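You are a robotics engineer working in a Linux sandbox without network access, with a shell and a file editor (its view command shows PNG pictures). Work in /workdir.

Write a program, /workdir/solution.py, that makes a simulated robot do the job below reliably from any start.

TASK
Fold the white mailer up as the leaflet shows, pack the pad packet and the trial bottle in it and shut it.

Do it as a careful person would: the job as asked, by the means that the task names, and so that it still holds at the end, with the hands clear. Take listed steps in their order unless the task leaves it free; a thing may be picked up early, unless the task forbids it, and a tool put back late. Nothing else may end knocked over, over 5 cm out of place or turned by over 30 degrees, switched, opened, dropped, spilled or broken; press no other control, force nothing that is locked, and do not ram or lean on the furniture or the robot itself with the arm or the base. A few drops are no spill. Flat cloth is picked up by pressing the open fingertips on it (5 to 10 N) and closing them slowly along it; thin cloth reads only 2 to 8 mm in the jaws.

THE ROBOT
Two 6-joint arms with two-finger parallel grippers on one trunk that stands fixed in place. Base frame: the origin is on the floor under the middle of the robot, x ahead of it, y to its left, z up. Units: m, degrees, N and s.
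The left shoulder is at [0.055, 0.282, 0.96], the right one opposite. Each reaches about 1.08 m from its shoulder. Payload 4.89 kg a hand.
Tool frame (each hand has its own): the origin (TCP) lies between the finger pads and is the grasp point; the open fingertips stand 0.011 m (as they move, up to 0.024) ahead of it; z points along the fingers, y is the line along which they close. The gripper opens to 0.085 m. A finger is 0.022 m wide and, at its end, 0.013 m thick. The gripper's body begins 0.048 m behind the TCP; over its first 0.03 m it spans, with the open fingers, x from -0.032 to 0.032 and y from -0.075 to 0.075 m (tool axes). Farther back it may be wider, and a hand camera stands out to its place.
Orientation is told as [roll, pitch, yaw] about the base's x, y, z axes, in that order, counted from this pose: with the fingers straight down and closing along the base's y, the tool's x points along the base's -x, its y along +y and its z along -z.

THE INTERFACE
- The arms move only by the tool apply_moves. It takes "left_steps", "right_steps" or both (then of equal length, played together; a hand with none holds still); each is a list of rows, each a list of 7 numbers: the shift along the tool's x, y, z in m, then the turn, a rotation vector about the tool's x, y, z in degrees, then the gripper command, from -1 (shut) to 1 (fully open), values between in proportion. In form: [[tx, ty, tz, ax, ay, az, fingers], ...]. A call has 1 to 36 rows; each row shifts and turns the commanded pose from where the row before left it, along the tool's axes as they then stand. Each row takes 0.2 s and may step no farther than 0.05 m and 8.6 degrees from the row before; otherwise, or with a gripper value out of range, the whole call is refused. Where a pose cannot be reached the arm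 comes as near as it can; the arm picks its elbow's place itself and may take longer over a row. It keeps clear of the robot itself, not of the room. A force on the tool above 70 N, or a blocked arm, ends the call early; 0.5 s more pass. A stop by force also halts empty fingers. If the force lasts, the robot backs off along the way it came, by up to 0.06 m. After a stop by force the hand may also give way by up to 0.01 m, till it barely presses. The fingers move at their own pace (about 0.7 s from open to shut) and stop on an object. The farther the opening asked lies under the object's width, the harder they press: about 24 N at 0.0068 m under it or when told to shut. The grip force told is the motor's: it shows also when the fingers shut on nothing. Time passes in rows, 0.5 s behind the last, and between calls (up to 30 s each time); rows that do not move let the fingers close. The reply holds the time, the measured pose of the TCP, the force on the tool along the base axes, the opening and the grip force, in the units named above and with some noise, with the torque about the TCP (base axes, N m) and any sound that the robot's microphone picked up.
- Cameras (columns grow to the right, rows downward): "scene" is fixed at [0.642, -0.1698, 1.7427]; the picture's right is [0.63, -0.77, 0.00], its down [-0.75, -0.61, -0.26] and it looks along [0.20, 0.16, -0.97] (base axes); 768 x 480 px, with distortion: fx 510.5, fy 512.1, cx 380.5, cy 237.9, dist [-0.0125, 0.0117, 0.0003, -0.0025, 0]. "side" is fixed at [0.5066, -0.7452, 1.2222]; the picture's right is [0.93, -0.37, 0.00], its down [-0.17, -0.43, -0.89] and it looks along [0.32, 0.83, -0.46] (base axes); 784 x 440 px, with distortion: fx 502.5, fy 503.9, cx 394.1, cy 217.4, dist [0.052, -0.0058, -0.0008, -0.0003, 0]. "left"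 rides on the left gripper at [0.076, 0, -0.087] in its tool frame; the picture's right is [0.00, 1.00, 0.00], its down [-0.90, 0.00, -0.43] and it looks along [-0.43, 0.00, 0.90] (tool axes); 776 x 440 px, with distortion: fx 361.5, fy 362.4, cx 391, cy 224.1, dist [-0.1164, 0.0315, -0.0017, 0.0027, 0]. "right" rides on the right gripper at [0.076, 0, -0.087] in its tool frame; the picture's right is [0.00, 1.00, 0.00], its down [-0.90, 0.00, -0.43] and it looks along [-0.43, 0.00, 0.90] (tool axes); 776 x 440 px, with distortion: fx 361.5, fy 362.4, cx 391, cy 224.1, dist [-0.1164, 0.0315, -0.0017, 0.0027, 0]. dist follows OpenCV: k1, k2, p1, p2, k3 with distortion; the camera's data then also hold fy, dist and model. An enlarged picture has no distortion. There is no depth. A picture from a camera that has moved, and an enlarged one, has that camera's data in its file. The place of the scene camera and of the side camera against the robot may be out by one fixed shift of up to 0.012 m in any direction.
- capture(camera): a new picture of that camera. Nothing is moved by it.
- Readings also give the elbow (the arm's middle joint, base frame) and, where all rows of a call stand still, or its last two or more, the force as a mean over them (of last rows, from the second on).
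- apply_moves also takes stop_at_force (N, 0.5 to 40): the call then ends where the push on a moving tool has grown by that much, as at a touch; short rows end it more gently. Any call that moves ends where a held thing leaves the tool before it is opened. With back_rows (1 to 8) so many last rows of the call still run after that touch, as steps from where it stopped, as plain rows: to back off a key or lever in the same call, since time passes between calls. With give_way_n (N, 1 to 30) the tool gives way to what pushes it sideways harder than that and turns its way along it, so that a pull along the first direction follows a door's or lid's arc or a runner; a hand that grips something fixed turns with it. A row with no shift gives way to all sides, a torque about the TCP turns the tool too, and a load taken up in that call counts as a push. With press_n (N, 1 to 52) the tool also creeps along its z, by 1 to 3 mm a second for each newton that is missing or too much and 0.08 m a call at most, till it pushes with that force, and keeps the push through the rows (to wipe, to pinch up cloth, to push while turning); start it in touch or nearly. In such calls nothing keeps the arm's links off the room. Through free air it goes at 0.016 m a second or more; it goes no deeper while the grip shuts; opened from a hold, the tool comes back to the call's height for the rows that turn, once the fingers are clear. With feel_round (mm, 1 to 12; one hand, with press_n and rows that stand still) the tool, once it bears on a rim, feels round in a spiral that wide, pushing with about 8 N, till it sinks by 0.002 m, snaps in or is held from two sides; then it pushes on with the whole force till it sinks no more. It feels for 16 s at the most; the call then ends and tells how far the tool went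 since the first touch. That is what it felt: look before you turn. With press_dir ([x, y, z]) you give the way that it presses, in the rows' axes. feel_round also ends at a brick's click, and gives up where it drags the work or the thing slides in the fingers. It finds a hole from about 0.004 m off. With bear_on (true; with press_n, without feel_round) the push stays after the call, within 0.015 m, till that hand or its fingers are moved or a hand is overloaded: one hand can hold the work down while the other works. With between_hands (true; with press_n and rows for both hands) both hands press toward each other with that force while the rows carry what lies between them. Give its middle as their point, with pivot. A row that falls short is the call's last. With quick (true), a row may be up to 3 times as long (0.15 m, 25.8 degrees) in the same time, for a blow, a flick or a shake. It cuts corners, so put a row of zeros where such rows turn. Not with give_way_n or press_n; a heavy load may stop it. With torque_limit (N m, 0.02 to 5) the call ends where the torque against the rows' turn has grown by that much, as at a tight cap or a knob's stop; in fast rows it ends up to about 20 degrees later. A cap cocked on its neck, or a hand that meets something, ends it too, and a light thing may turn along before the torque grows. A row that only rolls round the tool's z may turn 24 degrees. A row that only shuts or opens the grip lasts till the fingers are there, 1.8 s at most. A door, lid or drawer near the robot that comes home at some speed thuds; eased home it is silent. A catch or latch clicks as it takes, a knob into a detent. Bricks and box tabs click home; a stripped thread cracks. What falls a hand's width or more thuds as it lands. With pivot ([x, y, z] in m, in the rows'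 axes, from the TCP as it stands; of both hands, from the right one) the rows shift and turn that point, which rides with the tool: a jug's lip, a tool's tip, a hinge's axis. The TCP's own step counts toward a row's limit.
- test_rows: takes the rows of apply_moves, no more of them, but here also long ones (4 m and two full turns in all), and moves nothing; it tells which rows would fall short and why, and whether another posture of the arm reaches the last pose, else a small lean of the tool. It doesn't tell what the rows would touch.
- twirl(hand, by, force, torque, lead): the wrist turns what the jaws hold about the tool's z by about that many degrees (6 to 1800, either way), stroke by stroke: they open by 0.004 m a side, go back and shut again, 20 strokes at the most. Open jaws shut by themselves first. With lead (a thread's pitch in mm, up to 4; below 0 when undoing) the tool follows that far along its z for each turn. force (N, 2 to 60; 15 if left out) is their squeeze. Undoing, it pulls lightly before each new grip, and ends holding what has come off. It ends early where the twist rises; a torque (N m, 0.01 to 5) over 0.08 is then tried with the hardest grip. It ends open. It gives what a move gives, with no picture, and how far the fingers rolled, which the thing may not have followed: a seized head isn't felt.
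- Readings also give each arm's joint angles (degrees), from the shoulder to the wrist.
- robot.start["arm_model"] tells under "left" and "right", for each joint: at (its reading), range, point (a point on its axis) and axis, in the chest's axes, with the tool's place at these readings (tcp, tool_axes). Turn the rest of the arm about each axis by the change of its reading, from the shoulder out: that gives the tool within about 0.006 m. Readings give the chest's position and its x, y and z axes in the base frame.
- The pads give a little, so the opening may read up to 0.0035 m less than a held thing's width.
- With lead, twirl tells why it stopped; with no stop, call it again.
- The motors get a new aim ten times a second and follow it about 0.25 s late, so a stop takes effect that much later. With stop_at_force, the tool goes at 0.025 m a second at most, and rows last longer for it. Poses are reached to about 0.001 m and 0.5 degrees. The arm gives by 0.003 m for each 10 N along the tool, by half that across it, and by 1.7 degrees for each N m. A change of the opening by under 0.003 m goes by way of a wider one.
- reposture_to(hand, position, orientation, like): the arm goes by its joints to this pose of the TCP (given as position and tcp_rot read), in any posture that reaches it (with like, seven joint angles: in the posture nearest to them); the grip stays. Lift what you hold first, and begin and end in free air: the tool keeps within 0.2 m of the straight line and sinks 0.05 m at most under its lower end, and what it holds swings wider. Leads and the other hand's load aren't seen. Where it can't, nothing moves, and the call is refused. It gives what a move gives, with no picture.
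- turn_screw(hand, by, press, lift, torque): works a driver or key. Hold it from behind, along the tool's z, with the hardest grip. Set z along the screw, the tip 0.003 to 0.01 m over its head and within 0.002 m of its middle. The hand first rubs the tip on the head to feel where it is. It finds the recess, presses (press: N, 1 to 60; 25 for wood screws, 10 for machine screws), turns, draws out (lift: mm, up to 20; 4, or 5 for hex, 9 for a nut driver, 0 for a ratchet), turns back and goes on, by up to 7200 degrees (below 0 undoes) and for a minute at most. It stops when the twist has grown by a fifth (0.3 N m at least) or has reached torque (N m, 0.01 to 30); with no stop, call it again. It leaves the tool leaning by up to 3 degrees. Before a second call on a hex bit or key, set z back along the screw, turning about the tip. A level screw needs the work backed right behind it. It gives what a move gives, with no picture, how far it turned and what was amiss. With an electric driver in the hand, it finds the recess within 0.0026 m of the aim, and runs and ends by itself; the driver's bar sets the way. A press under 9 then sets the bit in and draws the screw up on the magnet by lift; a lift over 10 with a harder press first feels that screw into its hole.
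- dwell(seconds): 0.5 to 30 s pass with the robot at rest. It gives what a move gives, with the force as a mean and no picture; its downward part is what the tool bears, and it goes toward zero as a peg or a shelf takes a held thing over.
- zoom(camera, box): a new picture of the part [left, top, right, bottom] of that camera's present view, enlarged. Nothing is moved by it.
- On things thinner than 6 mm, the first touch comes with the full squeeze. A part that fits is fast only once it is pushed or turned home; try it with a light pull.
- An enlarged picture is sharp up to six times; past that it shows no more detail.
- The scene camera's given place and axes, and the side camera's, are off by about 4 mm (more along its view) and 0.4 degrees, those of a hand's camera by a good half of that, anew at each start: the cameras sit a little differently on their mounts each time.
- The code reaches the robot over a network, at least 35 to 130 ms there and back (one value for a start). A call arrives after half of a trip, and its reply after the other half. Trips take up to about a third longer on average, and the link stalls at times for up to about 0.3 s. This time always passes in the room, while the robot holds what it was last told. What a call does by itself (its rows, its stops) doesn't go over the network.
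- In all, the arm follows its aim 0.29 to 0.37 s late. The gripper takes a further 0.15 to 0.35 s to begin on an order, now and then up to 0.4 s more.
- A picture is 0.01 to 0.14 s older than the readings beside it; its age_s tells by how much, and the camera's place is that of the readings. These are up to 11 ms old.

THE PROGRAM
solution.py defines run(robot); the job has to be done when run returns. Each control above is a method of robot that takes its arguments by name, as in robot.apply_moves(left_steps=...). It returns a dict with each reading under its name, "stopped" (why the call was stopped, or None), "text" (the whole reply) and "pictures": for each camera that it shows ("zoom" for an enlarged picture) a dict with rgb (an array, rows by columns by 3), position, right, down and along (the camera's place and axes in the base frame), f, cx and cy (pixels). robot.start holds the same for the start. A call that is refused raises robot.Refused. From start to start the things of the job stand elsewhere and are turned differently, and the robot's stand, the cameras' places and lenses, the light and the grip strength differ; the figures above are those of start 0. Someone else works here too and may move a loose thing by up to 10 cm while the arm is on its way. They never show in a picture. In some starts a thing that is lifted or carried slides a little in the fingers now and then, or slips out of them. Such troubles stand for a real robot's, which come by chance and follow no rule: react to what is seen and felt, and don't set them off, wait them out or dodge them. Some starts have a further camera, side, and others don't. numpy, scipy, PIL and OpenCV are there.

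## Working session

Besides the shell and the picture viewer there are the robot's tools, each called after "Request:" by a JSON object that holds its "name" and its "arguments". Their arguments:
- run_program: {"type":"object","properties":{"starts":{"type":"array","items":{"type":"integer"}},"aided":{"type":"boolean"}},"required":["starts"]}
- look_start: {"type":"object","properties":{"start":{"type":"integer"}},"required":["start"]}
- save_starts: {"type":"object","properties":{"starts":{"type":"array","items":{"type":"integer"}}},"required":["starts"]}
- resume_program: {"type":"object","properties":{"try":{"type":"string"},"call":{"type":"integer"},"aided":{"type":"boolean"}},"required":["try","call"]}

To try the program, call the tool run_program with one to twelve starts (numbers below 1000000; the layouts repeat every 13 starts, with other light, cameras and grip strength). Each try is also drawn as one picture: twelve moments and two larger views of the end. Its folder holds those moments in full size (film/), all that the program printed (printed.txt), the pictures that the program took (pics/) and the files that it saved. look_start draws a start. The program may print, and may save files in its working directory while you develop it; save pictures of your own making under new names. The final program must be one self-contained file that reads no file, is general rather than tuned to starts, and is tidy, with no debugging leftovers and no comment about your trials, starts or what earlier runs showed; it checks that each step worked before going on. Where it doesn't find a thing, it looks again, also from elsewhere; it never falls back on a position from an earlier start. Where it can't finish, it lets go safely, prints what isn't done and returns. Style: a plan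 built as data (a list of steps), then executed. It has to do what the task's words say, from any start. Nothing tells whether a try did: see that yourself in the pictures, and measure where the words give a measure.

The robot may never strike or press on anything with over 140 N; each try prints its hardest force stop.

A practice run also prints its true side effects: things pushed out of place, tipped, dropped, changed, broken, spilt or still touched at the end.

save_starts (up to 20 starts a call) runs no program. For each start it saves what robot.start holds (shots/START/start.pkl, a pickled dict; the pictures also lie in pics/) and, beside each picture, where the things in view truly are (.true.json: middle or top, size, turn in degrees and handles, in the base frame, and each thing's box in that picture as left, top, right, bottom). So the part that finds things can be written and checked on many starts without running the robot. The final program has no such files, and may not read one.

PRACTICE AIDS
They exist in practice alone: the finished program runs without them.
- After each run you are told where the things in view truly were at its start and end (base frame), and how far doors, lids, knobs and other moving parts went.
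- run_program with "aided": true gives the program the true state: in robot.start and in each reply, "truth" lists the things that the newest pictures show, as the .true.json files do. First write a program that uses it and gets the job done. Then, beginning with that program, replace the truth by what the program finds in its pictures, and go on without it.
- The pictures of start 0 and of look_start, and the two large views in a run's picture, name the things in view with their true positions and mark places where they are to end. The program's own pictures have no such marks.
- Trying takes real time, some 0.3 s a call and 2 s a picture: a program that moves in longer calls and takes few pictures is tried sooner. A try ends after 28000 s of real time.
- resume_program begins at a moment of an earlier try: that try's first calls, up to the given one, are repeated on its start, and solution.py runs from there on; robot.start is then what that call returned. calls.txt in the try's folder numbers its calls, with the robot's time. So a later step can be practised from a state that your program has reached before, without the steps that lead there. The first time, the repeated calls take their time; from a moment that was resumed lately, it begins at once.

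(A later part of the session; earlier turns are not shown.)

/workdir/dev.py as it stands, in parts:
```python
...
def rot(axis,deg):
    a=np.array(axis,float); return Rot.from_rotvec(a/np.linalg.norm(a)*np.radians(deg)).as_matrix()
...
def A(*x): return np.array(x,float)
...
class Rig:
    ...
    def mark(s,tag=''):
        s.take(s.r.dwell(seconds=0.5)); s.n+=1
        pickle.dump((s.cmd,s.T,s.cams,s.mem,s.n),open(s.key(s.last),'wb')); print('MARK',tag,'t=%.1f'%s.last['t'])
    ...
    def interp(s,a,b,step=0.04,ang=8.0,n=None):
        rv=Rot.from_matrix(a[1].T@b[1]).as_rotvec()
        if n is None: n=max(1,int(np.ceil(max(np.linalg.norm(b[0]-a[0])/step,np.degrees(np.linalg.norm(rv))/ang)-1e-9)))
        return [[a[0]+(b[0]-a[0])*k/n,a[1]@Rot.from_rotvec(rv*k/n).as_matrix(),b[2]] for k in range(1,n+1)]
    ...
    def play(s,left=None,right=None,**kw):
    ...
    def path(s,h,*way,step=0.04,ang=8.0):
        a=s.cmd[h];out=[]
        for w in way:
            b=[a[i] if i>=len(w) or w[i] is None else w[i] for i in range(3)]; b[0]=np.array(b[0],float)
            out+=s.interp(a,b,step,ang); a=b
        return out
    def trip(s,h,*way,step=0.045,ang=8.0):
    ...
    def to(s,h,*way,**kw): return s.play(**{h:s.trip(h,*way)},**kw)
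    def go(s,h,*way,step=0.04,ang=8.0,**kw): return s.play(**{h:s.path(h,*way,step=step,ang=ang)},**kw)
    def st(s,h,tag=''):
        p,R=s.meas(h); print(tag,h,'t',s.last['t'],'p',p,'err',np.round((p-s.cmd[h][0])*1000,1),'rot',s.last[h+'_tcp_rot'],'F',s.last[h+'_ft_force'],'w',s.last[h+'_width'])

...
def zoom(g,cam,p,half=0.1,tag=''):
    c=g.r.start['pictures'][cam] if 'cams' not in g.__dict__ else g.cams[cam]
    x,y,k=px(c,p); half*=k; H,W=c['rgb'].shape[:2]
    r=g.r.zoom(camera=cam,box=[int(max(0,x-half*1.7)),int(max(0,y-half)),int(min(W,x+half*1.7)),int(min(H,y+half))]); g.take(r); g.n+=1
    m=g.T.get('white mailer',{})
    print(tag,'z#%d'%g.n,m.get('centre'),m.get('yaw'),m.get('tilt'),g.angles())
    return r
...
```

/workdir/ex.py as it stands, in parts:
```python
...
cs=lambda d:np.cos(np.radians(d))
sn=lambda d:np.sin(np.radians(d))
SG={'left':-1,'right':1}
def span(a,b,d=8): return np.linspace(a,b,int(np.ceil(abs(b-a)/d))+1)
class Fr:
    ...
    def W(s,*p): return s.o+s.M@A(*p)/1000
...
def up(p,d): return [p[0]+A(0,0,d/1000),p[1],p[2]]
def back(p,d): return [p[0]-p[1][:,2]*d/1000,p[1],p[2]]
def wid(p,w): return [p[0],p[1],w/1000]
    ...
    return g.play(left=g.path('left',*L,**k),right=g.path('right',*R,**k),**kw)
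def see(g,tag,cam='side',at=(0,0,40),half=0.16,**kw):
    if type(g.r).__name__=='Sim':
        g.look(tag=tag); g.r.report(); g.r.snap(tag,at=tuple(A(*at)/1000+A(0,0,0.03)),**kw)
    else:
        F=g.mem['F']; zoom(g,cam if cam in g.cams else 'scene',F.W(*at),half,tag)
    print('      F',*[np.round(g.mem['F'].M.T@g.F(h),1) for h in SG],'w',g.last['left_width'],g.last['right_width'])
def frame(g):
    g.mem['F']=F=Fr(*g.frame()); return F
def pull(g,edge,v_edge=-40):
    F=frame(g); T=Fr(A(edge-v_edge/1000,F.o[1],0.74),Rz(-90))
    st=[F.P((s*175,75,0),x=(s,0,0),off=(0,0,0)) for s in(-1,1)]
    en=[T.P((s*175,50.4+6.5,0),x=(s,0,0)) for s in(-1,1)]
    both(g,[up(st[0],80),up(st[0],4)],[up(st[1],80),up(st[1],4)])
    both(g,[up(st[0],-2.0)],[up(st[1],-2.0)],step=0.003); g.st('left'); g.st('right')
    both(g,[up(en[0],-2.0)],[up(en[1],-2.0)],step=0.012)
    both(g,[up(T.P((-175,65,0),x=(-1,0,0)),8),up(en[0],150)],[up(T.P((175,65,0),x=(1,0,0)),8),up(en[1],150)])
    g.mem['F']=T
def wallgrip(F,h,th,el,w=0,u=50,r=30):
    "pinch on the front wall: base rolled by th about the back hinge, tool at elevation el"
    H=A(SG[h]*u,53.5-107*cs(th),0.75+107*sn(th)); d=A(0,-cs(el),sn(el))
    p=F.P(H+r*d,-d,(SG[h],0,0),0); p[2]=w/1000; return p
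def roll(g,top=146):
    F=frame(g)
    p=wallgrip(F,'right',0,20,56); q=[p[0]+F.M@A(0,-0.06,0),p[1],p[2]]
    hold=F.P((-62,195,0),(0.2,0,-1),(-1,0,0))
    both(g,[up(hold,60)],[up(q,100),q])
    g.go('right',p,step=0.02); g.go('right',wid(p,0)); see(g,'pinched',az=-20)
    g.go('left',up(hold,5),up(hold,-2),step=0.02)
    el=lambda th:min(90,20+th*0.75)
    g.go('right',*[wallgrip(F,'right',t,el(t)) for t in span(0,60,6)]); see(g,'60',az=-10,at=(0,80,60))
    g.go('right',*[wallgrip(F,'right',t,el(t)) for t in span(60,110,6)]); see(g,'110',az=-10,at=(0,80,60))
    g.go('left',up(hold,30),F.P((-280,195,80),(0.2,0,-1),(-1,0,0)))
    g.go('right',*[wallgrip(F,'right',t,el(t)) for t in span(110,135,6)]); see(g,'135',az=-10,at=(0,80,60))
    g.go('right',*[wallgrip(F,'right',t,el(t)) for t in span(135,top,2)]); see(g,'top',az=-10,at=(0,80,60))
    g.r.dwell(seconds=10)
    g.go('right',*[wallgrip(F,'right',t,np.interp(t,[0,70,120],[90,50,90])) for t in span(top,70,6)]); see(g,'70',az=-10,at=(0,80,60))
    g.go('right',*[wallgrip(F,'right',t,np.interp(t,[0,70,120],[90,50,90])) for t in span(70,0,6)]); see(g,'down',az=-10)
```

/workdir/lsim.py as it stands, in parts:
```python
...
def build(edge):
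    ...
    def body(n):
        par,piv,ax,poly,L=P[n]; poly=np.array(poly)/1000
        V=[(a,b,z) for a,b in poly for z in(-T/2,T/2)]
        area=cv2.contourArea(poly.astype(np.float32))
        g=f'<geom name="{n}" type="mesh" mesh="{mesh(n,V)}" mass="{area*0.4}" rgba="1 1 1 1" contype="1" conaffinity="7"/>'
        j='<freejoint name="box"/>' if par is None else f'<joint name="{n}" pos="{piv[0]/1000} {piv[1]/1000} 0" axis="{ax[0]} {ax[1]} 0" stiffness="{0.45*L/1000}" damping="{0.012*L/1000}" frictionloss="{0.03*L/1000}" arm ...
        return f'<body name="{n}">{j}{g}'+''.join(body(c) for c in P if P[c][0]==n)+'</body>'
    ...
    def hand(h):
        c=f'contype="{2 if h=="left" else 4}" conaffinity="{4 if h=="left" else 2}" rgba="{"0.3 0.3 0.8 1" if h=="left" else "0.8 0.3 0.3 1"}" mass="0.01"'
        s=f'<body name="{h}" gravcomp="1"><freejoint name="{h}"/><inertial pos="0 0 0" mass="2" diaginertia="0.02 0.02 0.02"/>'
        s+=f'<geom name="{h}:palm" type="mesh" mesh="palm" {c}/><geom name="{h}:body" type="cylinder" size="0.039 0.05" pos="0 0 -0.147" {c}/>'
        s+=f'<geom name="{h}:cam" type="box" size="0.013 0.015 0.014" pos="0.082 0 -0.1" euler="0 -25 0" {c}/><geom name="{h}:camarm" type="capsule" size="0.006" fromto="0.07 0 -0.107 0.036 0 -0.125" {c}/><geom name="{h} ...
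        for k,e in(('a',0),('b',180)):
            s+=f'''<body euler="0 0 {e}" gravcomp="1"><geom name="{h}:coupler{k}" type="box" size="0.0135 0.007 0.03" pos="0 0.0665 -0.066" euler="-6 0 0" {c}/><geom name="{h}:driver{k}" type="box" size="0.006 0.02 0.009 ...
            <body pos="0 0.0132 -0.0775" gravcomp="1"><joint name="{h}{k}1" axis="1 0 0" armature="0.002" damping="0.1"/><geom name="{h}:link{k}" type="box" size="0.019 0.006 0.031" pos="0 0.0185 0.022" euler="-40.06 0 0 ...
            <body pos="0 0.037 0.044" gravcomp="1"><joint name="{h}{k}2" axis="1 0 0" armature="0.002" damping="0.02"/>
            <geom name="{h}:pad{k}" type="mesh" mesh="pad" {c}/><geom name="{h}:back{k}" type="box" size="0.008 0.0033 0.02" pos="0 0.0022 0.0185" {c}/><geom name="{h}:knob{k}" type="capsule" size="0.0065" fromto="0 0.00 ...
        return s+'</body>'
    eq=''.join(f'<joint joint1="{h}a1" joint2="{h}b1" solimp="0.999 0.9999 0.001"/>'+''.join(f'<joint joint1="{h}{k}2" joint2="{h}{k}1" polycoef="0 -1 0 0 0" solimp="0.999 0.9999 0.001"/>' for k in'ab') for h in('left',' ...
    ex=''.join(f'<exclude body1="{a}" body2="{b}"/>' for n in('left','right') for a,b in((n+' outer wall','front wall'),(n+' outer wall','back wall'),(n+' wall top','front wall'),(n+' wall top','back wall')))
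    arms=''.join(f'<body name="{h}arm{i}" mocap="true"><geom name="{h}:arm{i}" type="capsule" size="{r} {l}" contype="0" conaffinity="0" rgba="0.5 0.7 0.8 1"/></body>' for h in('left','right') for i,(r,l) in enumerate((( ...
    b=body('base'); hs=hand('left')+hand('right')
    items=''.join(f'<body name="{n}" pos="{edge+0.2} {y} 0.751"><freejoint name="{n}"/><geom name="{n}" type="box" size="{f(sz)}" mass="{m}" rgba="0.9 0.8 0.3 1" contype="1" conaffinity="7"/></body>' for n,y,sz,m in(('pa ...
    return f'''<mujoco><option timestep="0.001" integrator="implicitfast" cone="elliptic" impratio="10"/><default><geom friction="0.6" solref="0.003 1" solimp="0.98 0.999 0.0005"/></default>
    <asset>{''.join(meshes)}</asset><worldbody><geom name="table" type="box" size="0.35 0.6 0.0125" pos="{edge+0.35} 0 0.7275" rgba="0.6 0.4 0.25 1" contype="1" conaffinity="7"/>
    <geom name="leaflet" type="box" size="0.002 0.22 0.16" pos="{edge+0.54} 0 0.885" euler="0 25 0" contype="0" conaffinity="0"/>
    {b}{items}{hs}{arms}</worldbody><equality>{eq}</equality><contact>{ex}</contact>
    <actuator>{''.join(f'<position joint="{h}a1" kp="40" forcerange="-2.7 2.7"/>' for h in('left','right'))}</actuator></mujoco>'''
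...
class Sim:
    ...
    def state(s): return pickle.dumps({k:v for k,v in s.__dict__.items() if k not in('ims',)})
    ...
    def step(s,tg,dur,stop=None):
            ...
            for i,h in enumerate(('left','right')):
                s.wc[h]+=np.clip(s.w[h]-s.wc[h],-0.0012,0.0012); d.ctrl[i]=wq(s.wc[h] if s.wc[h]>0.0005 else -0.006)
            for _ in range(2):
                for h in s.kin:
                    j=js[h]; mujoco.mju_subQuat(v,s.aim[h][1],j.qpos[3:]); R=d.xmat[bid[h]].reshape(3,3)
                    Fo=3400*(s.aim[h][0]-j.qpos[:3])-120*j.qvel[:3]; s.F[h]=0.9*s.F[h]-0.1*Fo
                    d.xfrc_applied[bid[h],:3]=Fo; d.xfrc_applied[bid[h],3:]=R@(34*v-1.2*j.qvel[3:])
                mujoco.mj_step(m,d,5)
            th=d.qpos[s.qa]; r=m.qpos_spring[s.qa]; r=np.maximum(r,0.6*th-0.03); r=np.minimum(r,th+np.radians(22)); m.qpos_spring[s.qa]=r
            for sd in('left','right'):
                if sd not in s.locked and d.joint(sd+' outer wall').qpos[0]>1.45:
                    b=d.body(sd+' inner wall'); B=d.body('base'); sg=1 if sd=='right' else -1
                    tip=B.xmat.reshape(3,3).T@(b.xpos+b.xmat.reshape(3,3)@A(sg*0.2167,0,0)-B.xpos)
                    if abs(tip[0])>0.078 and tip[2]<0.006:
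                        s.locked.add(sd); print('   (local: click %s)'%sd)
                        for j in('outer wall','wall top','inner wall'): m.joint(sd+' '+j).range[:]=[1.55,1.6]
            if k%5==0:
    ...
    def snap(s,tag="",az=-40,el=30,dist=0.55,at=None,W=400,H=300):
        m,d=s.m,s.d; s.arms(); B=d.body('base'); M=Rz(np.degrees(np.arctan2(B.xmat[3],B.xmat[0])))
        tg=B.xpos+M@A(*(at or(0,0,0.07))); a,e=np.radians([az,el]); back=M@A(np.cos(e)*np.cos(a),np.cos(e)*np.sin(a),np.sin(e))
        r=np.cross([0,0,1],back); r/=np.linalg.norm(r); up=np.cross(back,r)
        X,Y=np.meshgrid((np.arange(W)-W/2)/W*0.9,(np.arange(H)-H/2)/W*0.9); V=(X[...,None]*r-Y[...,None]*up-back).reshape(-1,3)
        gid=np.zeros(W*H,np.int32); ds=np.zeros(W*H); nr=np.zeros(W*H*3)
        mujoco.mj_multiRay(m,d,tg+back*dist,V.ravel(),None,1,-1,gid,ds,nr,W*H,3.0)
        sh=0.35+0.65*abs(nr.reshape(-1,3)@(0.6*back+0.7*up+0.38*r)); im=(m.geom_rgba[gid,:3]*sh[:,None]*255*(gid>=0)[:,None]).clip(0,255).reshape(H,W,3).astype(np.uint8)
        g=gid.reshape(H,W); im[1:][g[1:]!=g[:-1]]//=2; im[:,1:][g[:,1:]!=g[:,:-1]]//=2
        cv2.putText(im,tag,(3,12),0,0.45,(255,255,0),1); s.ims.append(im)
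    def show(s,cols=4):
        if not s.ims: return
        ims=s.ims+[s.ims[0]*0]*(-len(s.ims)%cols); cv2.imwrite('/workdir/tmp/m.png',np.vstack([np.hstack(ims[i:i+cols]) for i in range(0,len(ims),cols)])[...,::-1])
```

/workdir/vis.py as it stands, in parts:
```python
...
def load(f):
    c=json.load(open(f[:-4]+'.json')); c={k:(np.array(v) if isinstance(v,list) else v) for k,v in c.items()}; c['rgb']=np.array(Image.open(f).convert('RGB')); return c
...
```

```bash
cd /workdir
python3 - <<'E'
s=open('lsim.py').read()
s=s.replace('stiffness="{0.45*L/1000}"','stiffness="{0.42*L/1000}"').replace('frictionloss="{0.03*L/1000}"','frictionloss="{0.055*L/1000}"')
s=s.replace("r=np.maximum(r,0.6*th-0.03); r=np.minimum(r,th+np.radians(22))","r=np.maximum(r,0.59*th-np.radians(10)); r=np.minimum(r,th+np.radians(34))")
s=s.replace("mujoco.mj_multiRay(m,d,tg+back*dist,V.ravel(),None,1,-1,gid,ds,nr,W*H,3.0)","mujoco.mj_multiRay(m,d,tg+back*dist,V.ravel(),None,1,-1,gid,ds,nr,W*H,30.0)")
open('lsim.py','w').write(s)
s=open('ex.py').read()
i=s.index('def wallgrip'); j=s.index('def roll(')
s=s[:i]+'''def wallgrip(F,h,th,el,w=0,u=52,r=30,lean=20):
    "pinch on the front wall: base rolled by th about the back hinge, tool at elevation el"
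    H=A(SG[h]*u,53.5-107*cs(th),0.75+107*sn(th)); d=A(0,-cs(el),sn(el))
    p=F.P(H+r*d,-d*cs(lean)-A(SG[h]*sn(lean),0,0),(SG[h],0,0),0); p[2]=w/1000; return p
'''+s[j:]
s+='''
def front_ear(g,h,top=163):
    F=g.mem['F']; s=SG[h]
    def P(e,z=22,r=33):
        d=A(s*cs(e),sn(e),0); n=A(s*sn(e),-cs(e),0)
        return F.P(A(s*83.4,-53.5,z)+r*d+n*(0.75+11*abs(n[1])+13*abs(n[0])),(-s*0.15,0,-1),(0,-1,0))
    g.to(h,up(P(-20),110),P(-20))
    g.go(h,*[P(e) for e in span(-20,top,12)]); see(g,'f ear',az=90+s*130,el=40)
    g.go(h,*[P(e) for e in span(top,70,12)],up(P(70),90))
def back_ear(g,h,top=163):
    F=g.mem['F']; s=SG[h]
    def P(e):
        k=lambda *v:np.interp(e,[0,60,100,160],v)
        d=A(s*cs(e),-sn(e),0); n=A(s*sn(e),cs(e),0); t=k(0,25,70,90)
        return F.P(A(s*83.4,53.5,k(16,14,10,7))+k(40,38,35,33)*d+n*k(14,14,13,12),(-s*k(.85,.8,.45,.2),k(0,.05,.25,.36),-1),(s*cs(t),-sn(t),0))
    a=P(0); a[0]=a[0]+F.M@A(0,0.028,0); b=[a[0]+F.M@A(s*0.04,0,0),a[1],0]
    g.to(h,up(b,100),b,a); see(g,'b ear0',az=90+s*130,el=40)
    g.go(h,*[P(e) for e in span(0,90,10)],step=0.015); see(g,'b ear90',az=90+s*130,el=40)
    g.go(h,*[P(e) for e in span(90,top,10)]); see(g,'b ear',az=90+s*130,el=40)
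    g.go(h,*[P(e) for e in span(top,60,12)],back(P(60),60)); 
    n=lambda t,u=120:F.P((s*u,53.5+125*cs(t)+9,125*sn(t)),(-s*1.2,-0.1,-1),(s,0,0))
    g.go(h,n(100,185),n(60,185),n(60)); g.go(h,n(97),step=0.015); g.go(h,n(70),n(70,185)); see(g,'nudged',az=90+s*130,el=40)
def turned(p,c,axis,deg):
    Q=rot(axis,deg); return [c+Q@(p[0]-c),Q@p[1],p[2]]
def side(g,h):
    F=g.mem['F']; s=SG[h]; o='left' if h=='right' else 'right'; hold=g.cmd[o]
    rock=lambda d:turned(hold,F.W(-s*85.5,0,0),F.M@A(0,-s,0),d)
    def P(a,z,t,w):
        "inner face of the inner finger's tip at (a,z), tool leaning outward by t"
        y=A(s*cs(t),0,-sn(t)); return F.P(A(s*a,0,z)+y*w/2,(-s*sn(t),0,-cs(t)),(0,-1,0),w)
    a=P(250,38,45,0)
    g.play(**{h:g.trip(h,up(a,120),a),o:g.path(o,*[rock(d) for d in span(0,14,2)])})
    g.go(h,P(196,38,45,0)); see(g,'under',az=-90,el=15,at=(s*80,0,40))
    g.play(**{h:g.path(h,P(182,58,45,0),step=0.004),o:g.path(o,*[rock(d) for d in span(14,0,2)])}); see(g,'s30',az=-90,el=15,at=(s*80,0,40))
    g.go(h,P(158,85,35,0),P(124,100,25,0),step=0.012); see(g,'s60',az=-90,el=15,at=(s*80,0,40))
    g.go(h,P(85,102,15,0),P(58,92,10,0),step=0.012); see(g,'s90',az=-90,el=15,at=(s*80,0,40))
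    g.go(h,*[P(58-w*0.2,92-w*0.25,10,w) for w in span(0,60,6)],P(45,64,10,60),P(45,56,10,60),step=0.008); see(g,'flat',az=-90,el=15,at=(s*80,0,40))
    g.go(h,*[P(45,56,10*(w-44)/16,w) for w in span(60,44,4)],P(45,40,0,44),step=0.008); see(g,'caught',az=-90,el=15,at=(s*80,0,40))
    g.go(h,*[P(89-w,20+(w-12)*0.6,0,w) for w in span(44,12,4)],step=0.008); see(g,'down',az=-90,el=15,at=(s*80,0,40))
    c=P(83,20,0,0); g.go(h,c,c,c); see(g,'squeezed',az=-90,el=15,at=(s*80,0,40))
    g.go(h,wid(c,30),wid(c,30),up(wid(c,30),120)); see(g,'let go',az=-90+s*30,el=35,at=(s*80,0,40))
'''
open('ex.py','w').write(s)
E
cat > t2.py <<'E'
from lsim import *
from ex import *
s=Sim(edge=0.618,pose=(0.66,0.0,-90),angles={'back wall':77,'front wall':90}); g=Rig(s)
s.m.qpos_spring[s.m.joint('front wall').qposadr[0]]=np.radians(88)
try:
    F=frame(g); p=wallgrip(F,'right',0,90,30); g.to('right',up(p,80),p,wid(p,0),wid(p,0))
    s.m.qpos_spring[s.m.joint('front wall').qposadr[0]]=np.radians(43)
    front_ear(g,'left'); back_ear(g,'left'); pickle.dump((s.state(),g.cmd,g.mem),open('tmp/l1.pkl','wb'))
    side(g,'left')
finally: s.show(4)
E
time python3 t2.py | cut -c1-330
```

```text
f ear #4 [0.6597, -0.0002, 0.7409] -89.9 0 Bw=76 Fw=90 LFe=156
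     touched: R:pada>Fw 10.5; R:padb>Fw 13.0; L:padb>LFe 1.2; L:backb>LFe 1.1; L:linka>LFe 0.6; 
      F [-0.6  0.8  0.1] [ 0.9 -0.8  0.3] w -0.0061 0.0013
b ear0 #7 [0.66, -0.0, 0.741] -89.9 0 Bw=75 Fw=90 LFe=89
     touched: R:pada>Fw 10.0; R:padb>Fw 13.0; L:padb>LFe 0.9; L:backb>LFe 0.8; 
      F [0. 0. 0.] [ 0.2 -0.3  0.4] w -0.006 0.0014
b ear90 #9 [0.6599, -0.0003, 0.741] -90.0 0 Bw=77 Fw=90 LBe=83 LFe=88
     touched: R:pada>Fw 7.5; R:padb>Fw 7.2; L:backb>LBe 0.6; 
      F [-0.5  0.2  0.1] [ 0.8 -0.4  0.3] w -0.0061 0.0014
b ear #11 [0.6604, -0.0005, 0.741] -90.2 0 Bw=74 Fw=90 LBe=152 LFe=90 lid=1
     touched: R:pada>Fw 10.9; R:padb>Fw 7.5; L:backb>LBe 1.0; L:linkb>LFe 0.5; L:padb>LBe 1.4; L:linka>LFe 0.4; 
      F [-0.5 -0.7  0.6] [0.5 0.2 0.4] w -0.0061 0.0014
nudged #16 [0.66, -0.0001, 0.7411] -90.0 0 Bw=79 Fw=90 LBe=86 LFe=76 Llidwg=7 lid=5
     touched: R:pada>Fw 9.7; R:padb>Fw 13.4; L:padb>LBe 1.4; L:linka>LFe 0.4; L:backb>LBe 0.6; L:linkb>LFe 0.8; L:backb>Llidwg 0.3; 
      F [0. 0. 0.] [ 0.2 -0.3  0.4] w -0.006 0.0014
under #19 [0.6599, -0.009, 0.7515] -90.0 4 Bw=78 Fw=89 LBe=86 LFe=76 Llidwg=6 Low=-2 lid=3 Row=1 Rwt=4
     touched: R:pada>Fw 11.3; R:padb>Fw 11.3; 
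      F [0. 0. 0.] [-0.1 -0.4  0.4] w -0.006 0.0014
s30 #21 [0.66, -0.0012, 0.7421] -90.0 1 Bw=78 Fw=90 LBe=85 LFe=76 Llidwg=6 Low=1 lid=3 Rwt=3
     touched: R:pada>Fw 9.1; R:padb>Fw 8.6; 
      F [0. 0. 0.] [ 1.2 -0.2  1.7] w -0.006 0.0014
s60 #23 [0.66, -0.0002, 0.7418] -90.0 1 Bw=78 Fw=89 LBe=85 LFe=77 Llidwg=5 lid=3 Rwt=3
     touched: R:pada>Fw 9.0; R:padb>Fw 9.1; 
      F [0. 0. 0.] [ 0.4 -0.1  0.3] w -0.006 0.0014
s90 #25 [0.66, -0.0001, 0.7417] -90.0 1 Bw=77 Fw=89 LBe=85 LFe=77 Llidwg=5 lid=3 Rwt=3
     touched: R:pada>Fw 9.0; R:padb>Fw 8.7; 
      F [0. 0. 0.] [ 0.2 -0.2  0.4] w -0.006 0.0013
flat #27 [0.6599, -0.0001, 0.7418] -89.9 1 Bw=76 Fw=89 LBe=85 LFe=77 Llidwg=5 lid=2 Rwt=2
     touched: R:pada>Fw 8.9; R:padb>Fw 13.0; 
      F [0. 0. 0.] [ 0.2 -0.2  0.4] w 0.06 0.0014
caught #29 [0.6595, -0.0006, 0.7419] -90.1 1 Bw=74 Fw=91 LBe=84 LFe=76 Llidwg=4 Low=1 lid=2 Rwt=2
     touched: R:pada>Fw 10.8; R:padb>Fw 12.7; L:pada>LFe 22.6; 
      F [-0.2  4.5 19.8] [-0.9  0.4 -0.1] w 0.045 0.0013
down #31 [0.6593, -0.0001, 0.7418] -89.7 1 Bw=77 Fw=89 LBe=86 LFe=73 Liw=2 Llidwg=4 Lwt=2 lid=1 Row=-1 Rwt=2
     touched: R:pada>Fw 13.9; R:padb>Fw 13.8; L:pada>LFe 65.1; L:backa>LFe 2.7; 
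      F [-0.3  1.3  0.2] [ 0.5 -1.2  0.2] w 0.012 0.0013
squeezed #33 [0.6589, -0.0001, 0.742] -89.6 1 Bw=78 Fw=89 LBe=90 LFe=77 Liw=2 Llidwg=4 Lwt=2 lid=1 Rwt=2
     touched: R:pada>Fw 12.6; R:padb>Fw 12.6; L:backa>LFe 4.5; L:pada>LBe 17.2; L:padb>LBe 28.1; 
      F [-1.6  2.3  0.1] [ 1.7 -2.5  0.9] w 0.0011 0.0013
let go #35 [0.66, -0.0, 0.7419] -90.0 1 Bw=77 Fw=89 LBe=87 LFe=75 Liw=2 Llidwg=4 Lwt=2 lid=1 Rwt=2
     touched: R:pada>Fw 9.3; R:padb>Fw 16.2; L:backa>LFe 1.6; L:pada>LFe 0.3; 
      F [0. 0. 0.] [ 0.2 -0.3  0.4] w 0.03 0.0014
real	0m40.003s
user	0m39.341s
sys	0m0.318s
```

View /workdir/tmp/m.png

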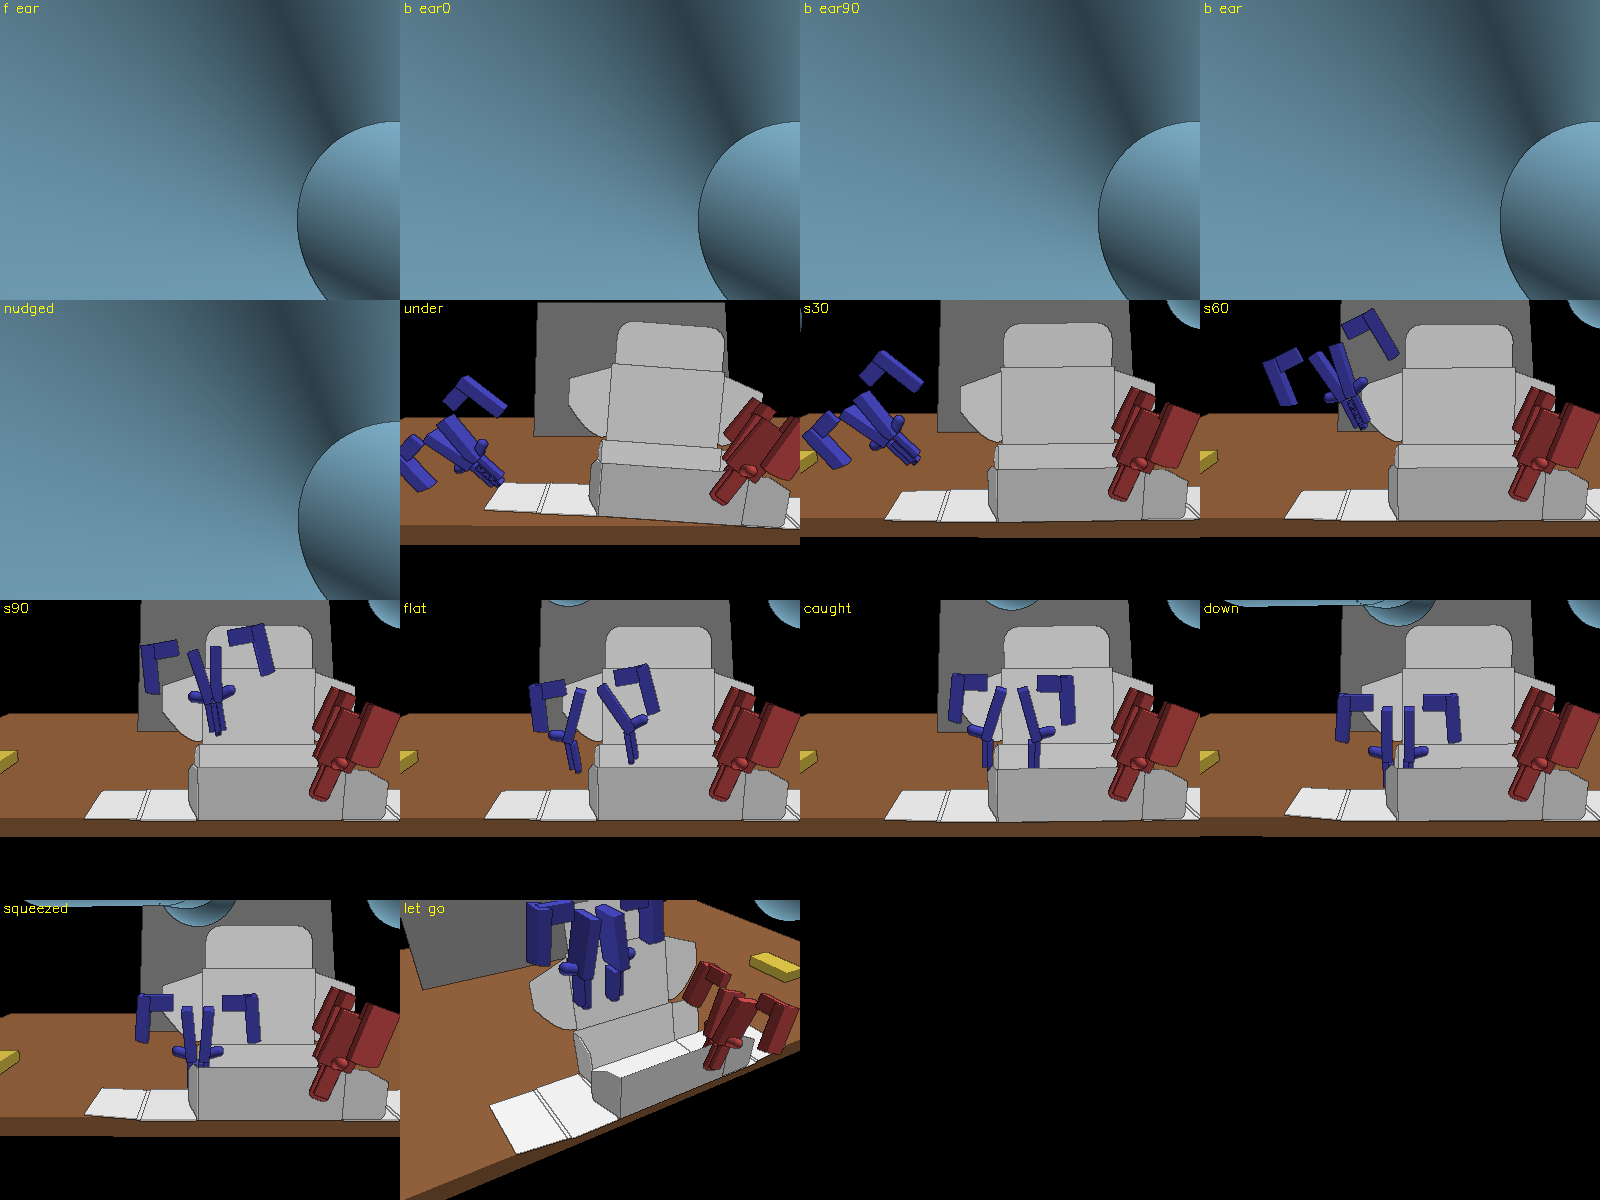

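```bash
cd /workdir && python3 - <<'E'
s=open('lsim.py').read()
s=s.replace('type="mesh" mesh="pad" {c}/>','type="mesh" mesh="pad" condim="4" friction="0.65 0.008 0" {c}/>')
s=s.replace('conaffinity="0" rgba="0.5 0.7 0.8 1"','conaffinity="0" group="3" rgba="0.5 0.7 0.8 1"').replace("V.ravel(),None,1,","V.ravel(),np.array([1,1,1,0,0,0],np.uint8),1,")
open('lsim.py','w').write(s)
s=open('ex.py').read()
s=s.replace("g.go(h,*[P(e) for e in span(top,70,12)],up(P(70),90))","g.go(h,*[P(e) for e in span(top,110,12)],up(P(110),90),step=0.02)")
s=s.replace("g.go(h,*[P(e) for e in span(top,60,12)],back(P(60),60)); ","g.go(h,*[P(e) for e in span(top,70,12)],back(P(70),60),step=0.02)")
open('ex.py','w').write(s)
s=open('t2.py').read()
s=s.replace("front_ear(g,'left'); back_ear(g,'left');","back_ear(g,'left'); front_ear(g,'left');")
open('t2.py','w').write(s)
E
time python3 t2.py | cut -c1-330
```

```text
b ear0 #3 [0.66, -0.0, 0.7409] -90.0 0 Bw=76 Fw=90
     touched: R:pada>Fw 9.1; R:padb>Fw 13.1; 
      F [0. 0. 0.] [ 0.2 -0.3  0.4] w -0.006 0.0014
b ear90 #5 [0.6599, -0.0003, 0.7409] -90.0 0 Bw=77 Fw=90 LBe=83
     touched: R:pada>Fw 9.1; R:padb>Fw 13.5; L:backb>LBe 0.7; 
      F [-0.5  0.2  0.1] [ 0.8 -0.4  0.3] w -0.0061 0.0014
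b ear #7 [0.6605, -0.0004, 0.741] -90.2 0 Bw=74 Fw=90 LBe=152 lid=1
     touched: R:pada>Fw 10.8; R:padb>Fw 7.9; L:backb>LBe 1.1; L:padb>LBe 1.1; 
      F [-0.5 -0.7  0.6] [0.5 0.3 0.4] w -0.0061 0.0014
nudged #12 [0.66, -0.0001, 0.741] -90.0 0 Bw=79 Fw=90 LBe=86 Llidwg=7 lid=5
     touched: R:pada>Fw 12.0; R:padb>Fw 12.9; L:padb>LBe 1.1; L:backb>LBe 0.9; L:backb>Llidwg 0.3; 
      F [0. 0. 0.] [ 0.2 -0.2  0.4] w -0.006 0.0014
f ear #15 [0.6597, -0.0003, 0.741] -89.8 0 Bw=77 Fw=90 LBe=85 LFe=155 Llidwg=6 lid=3
     touched: R:pada>Fw 10.2; R:padb>Fw 15.0; L:padb>LFe 1.2; L:backb>LFe 1.1; L:linka>LFe 2.2; 
      F [-0.6  0.8  0.3] [ 0.8 -0.8  0.1] w -0.0061 0.0013
under #19 [0.6598, -0.0073, 0.7545] -89.9 6 Bw=78 Fw=90 LBe=85 LFe=89 Liw=-1 Llidwg=5 Low=-2 Lwt=-1 lid=1 Row=1 Rwt=5
     touched: R:pada>Fw 11.4; R:padb>Fw 14.8; L:padb>LFe 1.2; L:backb>LFe 1.1; 
      F [0. 0. 0.] [-1.4 -0.7  2.8] w -0.006 0.0014
s30 #21 [0.6601, -0.0012, 0.7426] -90.0 1 Bw=76 Fw=90 LBe=85 LFe=88 Llidwg=5 Low=2 lid=1 Rwt=4
     touched: R:pada>Fw 8.9; R:padb>Fw 11.6; 
      F [0. 0. 0.] [ 2.  -0.2  3.1] w -0.006 0.0014
s60 #23 [0.66, -0.0003, 0.7421] -90.0 1 Bw=77 Fw=90 LBe=84 LFe=88 Llidwg=4 Low=1 lid=1 Rwt=4
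     touched: R:pada>Fw 9.0; R:padb>Fw 11.8; 
      F [0. 0. 0.] [ 0.4 -0.1  0.4] w -0.006 0.0014
s90 #25 [0.66, 0.0001, 0.7421] -90.0 1 Bw=76 Fw=89 LBe=84 LFe=88 Llidwg=4 Low=1 lid=1 Rwt=4
     touched: R:pada>Fw 8.9; R:padb>Fw 8.9; 
      F [0. 0. 0.] [ 0.4 -0.1  0.3] w -0.006 0.0014
flat #27 [0.6599, 0.0004, 0.742] -90.0 1 Bw=76 Fw=89 LBe=84 LFe=88 Llidwg=4 lid=1 Rwt=3
     touched: R:pada>Fw 8.9; R:padb>Fw 12.7; 
      F [0. 0. 0.] [ 0.2 -0.3  0.4] w 0.06 0.0014
caught #29 [0.6599, 0.0004, 0.742] -90.0 1 Bw=76 Fw=89 LBe=84 LFe=87 Llidwg=4 lid=1 Rwt=3
     touched: R:pada>Fw 8.8; R:padb>Fw 12.7; 
      F [0. 0. 0.] [ 0.2 -0.3  0.3] w 0.044 0.0014
down #31 [0.6614, -0.0004, 0.742] -90.6 1 Bw=83 Fw=88 LBe=83 LFe=88 Llidwg=3 lid=2 Rwt=3
     touched: R:pada>Fw 14.9; R:padb>Fw 14.9; L:pada>LFe 0.1; L:pada>LBe 4.9; 
      F [-0.4 -2.4  1.5] [0.5 1.8 0.2] w 0.0121 0.0013
squeezed #33 [0.6617, -0.0006, 0.7419] -90.7 1 Bw=82 Fw=88 LBe=88 LFe=89 Llidwg=3 lid=2 Rwt=2
     touched: R:pada>Fw 13.0; R:padb>Fw 10.6; L:pada>LBe 3.3; L:pada>LFe 12.7; L:padb>LFe 10.2; 
      F [-1.3 -2.6  1.7] [ 1.   2.5 -0.2] w 0.0012 0.0013
let go #35 [0.6599, 0.0003, 0.742] -90.0 1 Bw=79 Fw=89 LBe=76 LFe=89 Llidwg=3 lid=2 Rwt=2
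     touched: R:pada>Fw 12.2; R:padb>Fw 8.5; L:pada>LBe 2.4; 
      F [0. 0. 0.] [ 0.2 -0.3  0.4] w 0.03 0.0014
real	0m28.252s
user	0m28.326s
sys	0m0.128s
```

View /workdir/tmp/m.png

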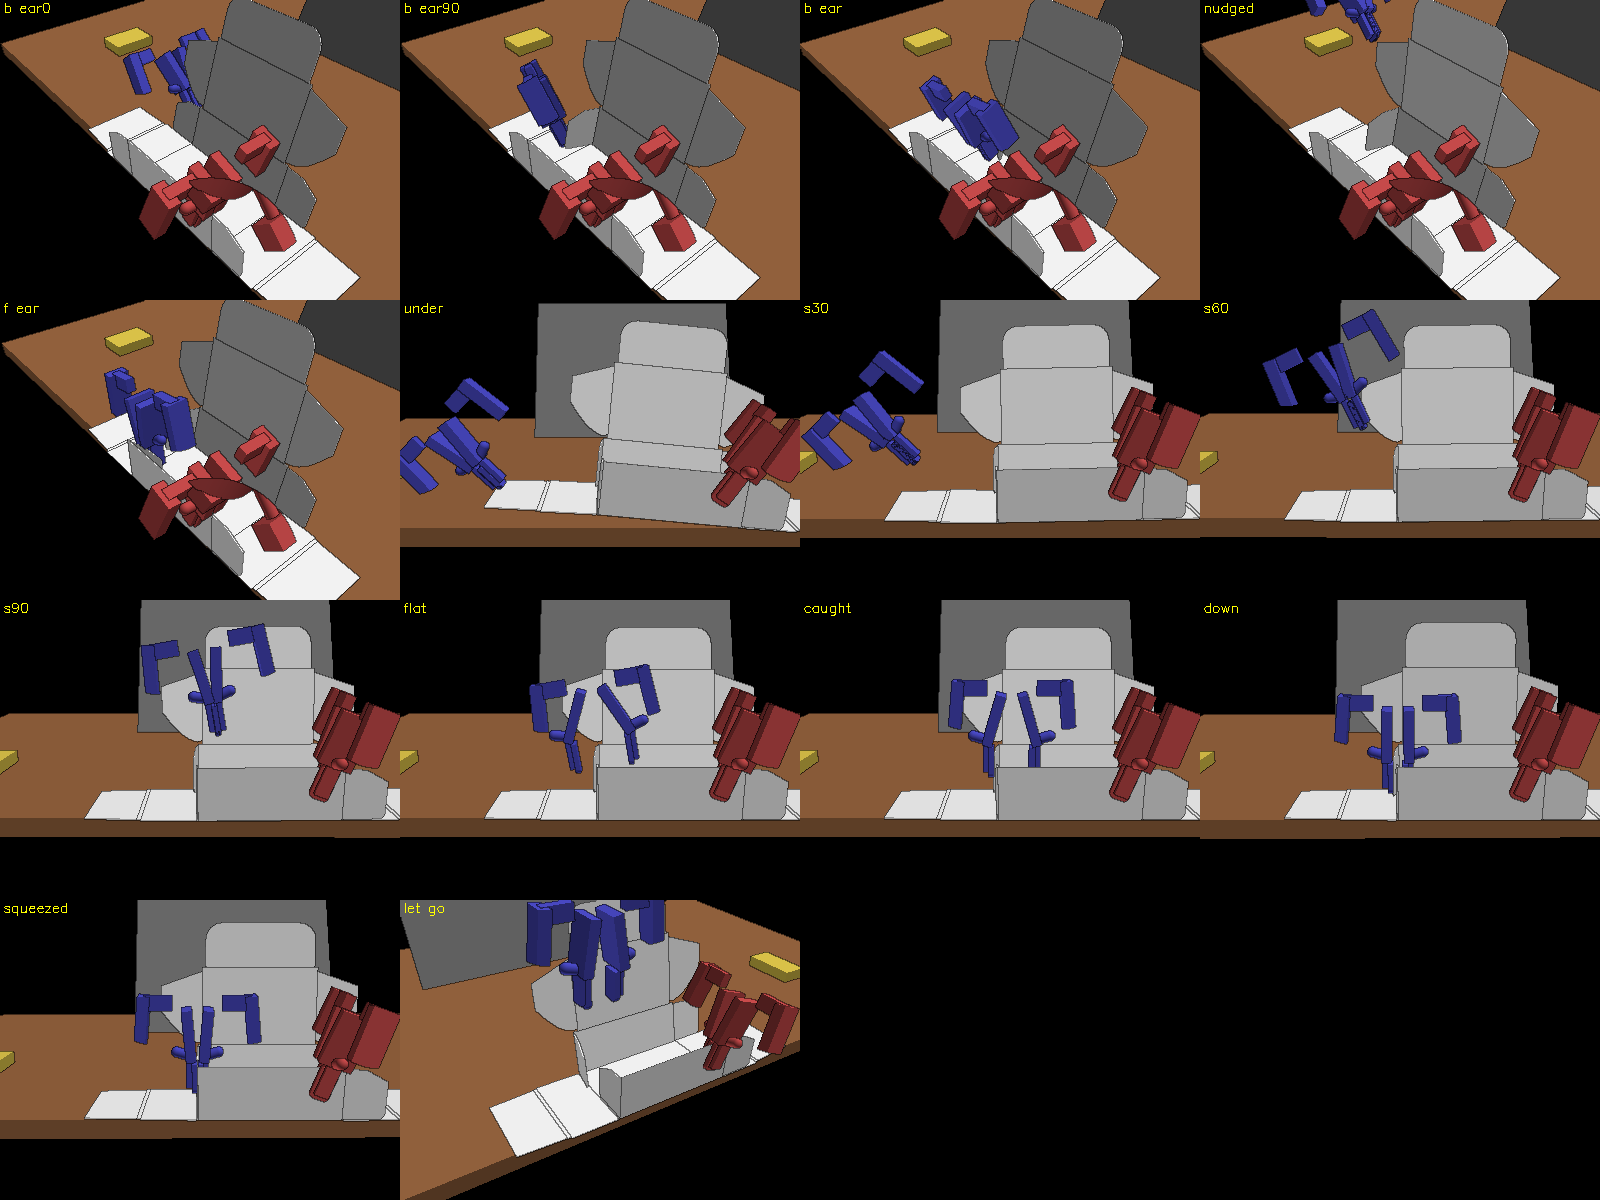

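```bash
cd /workdir && python3 - <<'E'
s=open('ex.py').read()
s=s.replace("; see(g,'60',az=-10,at=(0,80,60))","").replace("; see(g,'110',az=-10,at=(0,80,60))","").replace("; see(g,'135',az=-10,at=(0,80,60))","").replace("; see(g,'70',az=-10,at=(0,80,60))","").replace("; g.st('left'); g.st('right')","")
s=s.replace("    print('      F',*[np.round(g.mem['F'].M.T@g.F(h),1) for h in SG],'w',g.last['left_width'],g.last['right_width'])","    print('      F',*[np.round(g.mem['F'].M.T@g.F(h)).astype(int) for h in SG],'w',g.last['left_width'],g.last['right_width'])")
s=s.replace("def see(g,tag,cam='side',","def see(g,tag,cam=None,").replace("F=g.mem['F']; zoom(g,cam if","cam=cam or g.mem.get('cam','side'); F=g.mem['F']; zoom(g,cam if")
s=s.replace(",-2.0)",",-2.5)")
open('ex.py','w').write(s)
E
cat > solution.py <<'E'
import sys; sys.path.insert(0,'/workdir')
from ex import *
def run(robot):
    g=Rig(robot)
    pull(g,0.618); see(g,'pulled'); g.mark('pulled')
    roll(g); g.mark('rolled'); frame(g)
    back_ear(g,'left'); front_ear(g,'left'); see(g,'ears'); g.mark('ears')
    side(g,'left'); g.mark('side')
E
python3 -c "
import json
for c in ('side','scene'): print(json.load(open('shots/4/pics/000_%s.json'%c)))
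"; ls shots/4/pics
```

```text
{'position': [0.2409, -1.0567, 1.3075], 'right': [0.9035, -0.4286, 0.0], 'down': [-0.1515, -0.3194, -0.9354], 'along': [0.4009, 0.8451, -0.3536], 'f': 586.6, 'cx': 394.1, 'cy': 217.4, 'fy': 588.3, 'dist': [0.052, -0.0058, -0.0008, -0.0003, 0], 'model': 'radial', 'age_s': 0.038}
{'position': [0.5939, 0.3416, 1.9339], 'right': [-0.9152, -0.403, 0.0], 'down': [-0.3873, 0.8795, -0.2766], 'along': [0.1115, -0.2531, -0.961], 'f': 635.6, 'cx': 380.5, 'cy': 237.9, 'fy': 637.5, 'dist': [-0.0125, 0.0117, 0.0003, -0.0025, 0], 'model': 'radial', 'age_s': 0.043}
000_left.json
000_left.png
000_left.true.json
000_right.json
000_right.png
000_right.true.json
000_scene.json
000_scene.png
000_scene.true.json
000_side.json
000_side.png
000_side.true.json
```

Request:
{"name": "run_program", "arguments": {"starts": [4], "aided": true}}

```text
start 4: the program ran to its end; ended at 110 s after 59 calls; force stops 0; side effects: mailer front is still touched; picture: runs/019_start4/film.png
truly, at the start (base frame, m): white mailer middle [0.749, 0.106, 0.741], turned -92.0 degrees; pad packet middle [0.916, 0.352, 0.749], turned -1.0 degrees; white mailer inside top [0.753, 0.106, 0.742], turned -92.0 degrees; trial bottle middle [0.661, -0.228, 0.75], turned -73.0 degrees; white mailer right front ear middle [0.662, 0.002, 0.741], turned to -0.0 degrees (shut 90.0, open 0.0); white mailer right inner wall middle [0.743, -0.08, 0.741], turned to 0.0 degrees (shut 90.0, open 0.0); white mailer right wall top middle [0.744, -0.046, 0.741], turned to 0.0 degrees (shut 90.0, open 0.0); white mailer right outer wall middle [0.745, -0.012, 0.741], turned to -0.0 degrees (shut 90.0, open 0.0); white mailer front wall middle [0.664, 0.109, 0.741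], turned to 0.0 degrees (shut 90.0, open 0.0); white mailer right back ear middle [0.829, -0.003, 0.741], turned to 0.0 degrees (shut 90.0, open 0.0)
truly, at the end (base frame, m): white mailer middle [0.661, 0.11, 0.741], turned -88.0 degrees; pad packet middle [0.916, 0.352, 0.749], turned -1.0 degrees; white mailer inside top [0.665, 0.11, 0.742], turned -88.0 degrees; trial bottle middle [0.661, -0.228, 0.75], turned -73.0 degrees; white mailer right front ear middle [0.61, 0.002, 0.771], turned to 0.2 degrees (shut 90.0, open 0.0); white mailer front wall middle [0.607, 0.109, 0.773], turned to 89.5 degrees (shut 90.0, open 0.0); white mailer left lid wing middle [0.722, 0.213, 0.858], turned to 1.1 degrees (shut 90.0, open 0.0); white mailer right outer wall middle [0.664, -0.008, 0.741], turned to 0.4 degrees (shut 90.0, open 0.0); white mailer tuck flap middle [0.732, 0.112, 0.938], turned to 0.3 degrees (shut 90.0, open 0.0); white mailer lid middle [0.725, 0.112, 0.857], turned to 0.3 degrees (shut 90.0, open 0.0); white mailer right wall top middle [0.665, -0.042, 0.742], turned to 1.2 degrees (shut 90.0, open 0.0); white mailer right back ear middle [0.72, 0.005, 0.771], turned to 0.3 degrees (shut 90.0, open 0.0); white mailer back wall middle [0.717, 0.112, 0.773], turned to 84.6 degrees (shut 90.0, open 0.0); white mailer left back ear middle [0.692, 0.201, 0.773], turned to 74.0 degrees (shut 90.0, open 0.0); white mailer left front ear middle [0.628, 0.195, 0.772], turned to 85.3 degrees (shut 90.0, open 0.0); white mailer right lid wing middle [0.728, 0.01, 0.858], turned to 0.5 degrees (shut 90.0, open 0.0)
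truly, parts that move: white mailer right front ear turns from 90 (shut) to 0 (open) degrees: -0 at the start, -0 to 0.2 on the way, 0.2 at the end; white mailer right inner wall turns from 90 (shut) to 0 (open) degrees: 0 at the start, 0 to 0.6 on the way, 0.4 at the end; white mailer right wall top turns from 90 (shut) to 0 (open) degrees: 0 at the start, -0.5 to 1.8 on the way, 1.2 at the end; white mailer right outer wall turns from 90 (shut) to 0 (open) degrees: -0 at the start, -3.5 to 2.1 on the way, 0.4 at the end; white mailer front wall turns from 90 (shut) to 0 (open) degrees: 0 at the start, -60.6 to 90.4 on the way, 89.5 at the end; white mailer right back ear turns from 90 (shut) to 0 (open) degrees: 0 at the start, -2.4 to 0.3 on the way, 0.3 at the end; white mailer left back ear turns from 90 (shut) to 0 (open) degrees: 0 at the start, 0 to 159.4 on the way, 74 at the end; white mailer left inner wall turns from 90 (shut) to 0 (open) degrees: 0 at the start, 0 to 0.1 on the way, 0.1 at the end
pulled z#5 [0.659, 0.107, 0.741] -88.0 0 
      F [0 0 0] [ 0 -1 -1] w 0.0 0.0
MARK pulled t=11.6
pinched z#10 [0.665, 0.108, 0.741] -88.0 0 Fw=19 Rlidwg=1
      F [1 0 0] [1 0 2] w 0.0 0.0018
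top z#17 [0.756, 0.112, 0.775] -88.0 150 Bw=144 Fw=-60 lid=6 RBe=-2 Rlidwg=1 Row=-4
      F [0 1 0] [2 3 8] w 0.0 0.0018
down z#20 [0.659, 0.11, 0.741] -88.0 0 Bw=68 Fw=90
      F [1 0 1] [-1 -2  7] w 0.0 0.0018
MARK rolled t=50.6
b ear0 z#23 [0.659, 0.11, 0.741] -88.0 0 Bw=68 Fw=90
      F [0 0 0] [-1 -1  8] w 0.0 0.0018
b ear90 z#25 [0.659, 0.109, 0.741] -88.0 0 Bw=89 Fw=90 LBe=88
      F [-1  0  1] [-1  0  8] w 0.0 0.0018
b ear z#27 [0.659, 0.109, 0.741] -88.0 0 Bw=78 Fw=90 LBe=159
      F [ 0 -1  0] [0 0 8] w 0.0 0.0018
nudged z#32 [0.659, 0.109, 0.741] -88.0 0 Bw=85 Fw=90 LBe=83 Llidwg=1 lid=1
      F [0 0 0] [0 0 8] w 0.0 0.0018
f ear z#35 [0.659, 0.109, 0.741] -88.0 0 Bw=85 Fw=90 LBe=83 LFe=164 Llidwg=1 lid=1
      F [0 0 1] [ 2 -1  8] w 0.0 0.0018
ears z#37 [0.659, 0.109, 0.741] -88.0 0 Bw=84 Fw=90 LBe=83 LFe=85 Llidwg=1 lid=1
      F [0 0 0] [2 0 7] w 0.0 0.0018
MARK ears t=84.1
under z#41 [0.66, 0.101, 0.748] -88.0 4 Bw=84 Fw=90 LFe=85 Row=2 Rwt=2
      F [0 1 1] [-2  0  4] w 0.0 0.0018
s30 z#43 [0.66, 0.11, 0.741] -88.0 0 Bw=83 Fw=90 LBe=83 LFe=85 Llidwg=1 Rwt=1
      F [ 1 -1  1] [2 1 6] w 0.0 0.0018
s60 z#45 [0.66, 0.11, 0.741] -88.0 0 Bw=83 Fw=90 LBe=83 LFe=85 Llidwg=1 Rwt=1
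      F [-1  0  0] [1 0 6] w 0.0 0.0018
s90 z#47 [0.66, 0.11, 0.741] -88.0 0 Bw=83 Fw=90 LBe=83 LFe=85 Llidwg=1 lid=1 Rwt=1
      F [ 0 -1  0] [ 1 -1  6] w 0.0 0.0018
flat z#49 [0.66, 0.11, 0.741] -88.0 0 Bw=83 Fw=90 LBe=83 LFe=85 Llidwg=1 lid=1 Rwt=1
      F [0 0 0] [1 1 5] w 0.0601 0.0018
caught z#51 [0.661, 0.11, 0.741] -88.0 0 Bw=84 Fw=90 LBe=82 LFe=85 Llidwg=1 lid=1 Rwt=1
      F [ 0 -1  0] [0 1 6] w 0.0443 0.0018
down z#53 [0.662, 0.11, 0.741] -89.0 0 Bw=89 Fw=89 LBe=76 LFe=85 Llidwg=1 Rwt=1
      F [ 0 -1  0] [0 3 6] w 0.0125 0.0018
squeezed z#55 [0.662, 0.11, 0.741] -89.0 0 Bw=89 Fw=89 LBe=82 LFe=90 Llidwg=1 Rwt=1
      F [-3 -3  2] [0 2 6] w 0.002 0.0018
let go z#57 [0.661, 0.11, 0.741] -88.0 0 Bw=85 Fw=90 LBe=74 LFe=85 Llidwg=1 Rwt=1
      F [-1  0  1] [0 1 6] w 0.0301 0.0018
MARK side t=109.8
```

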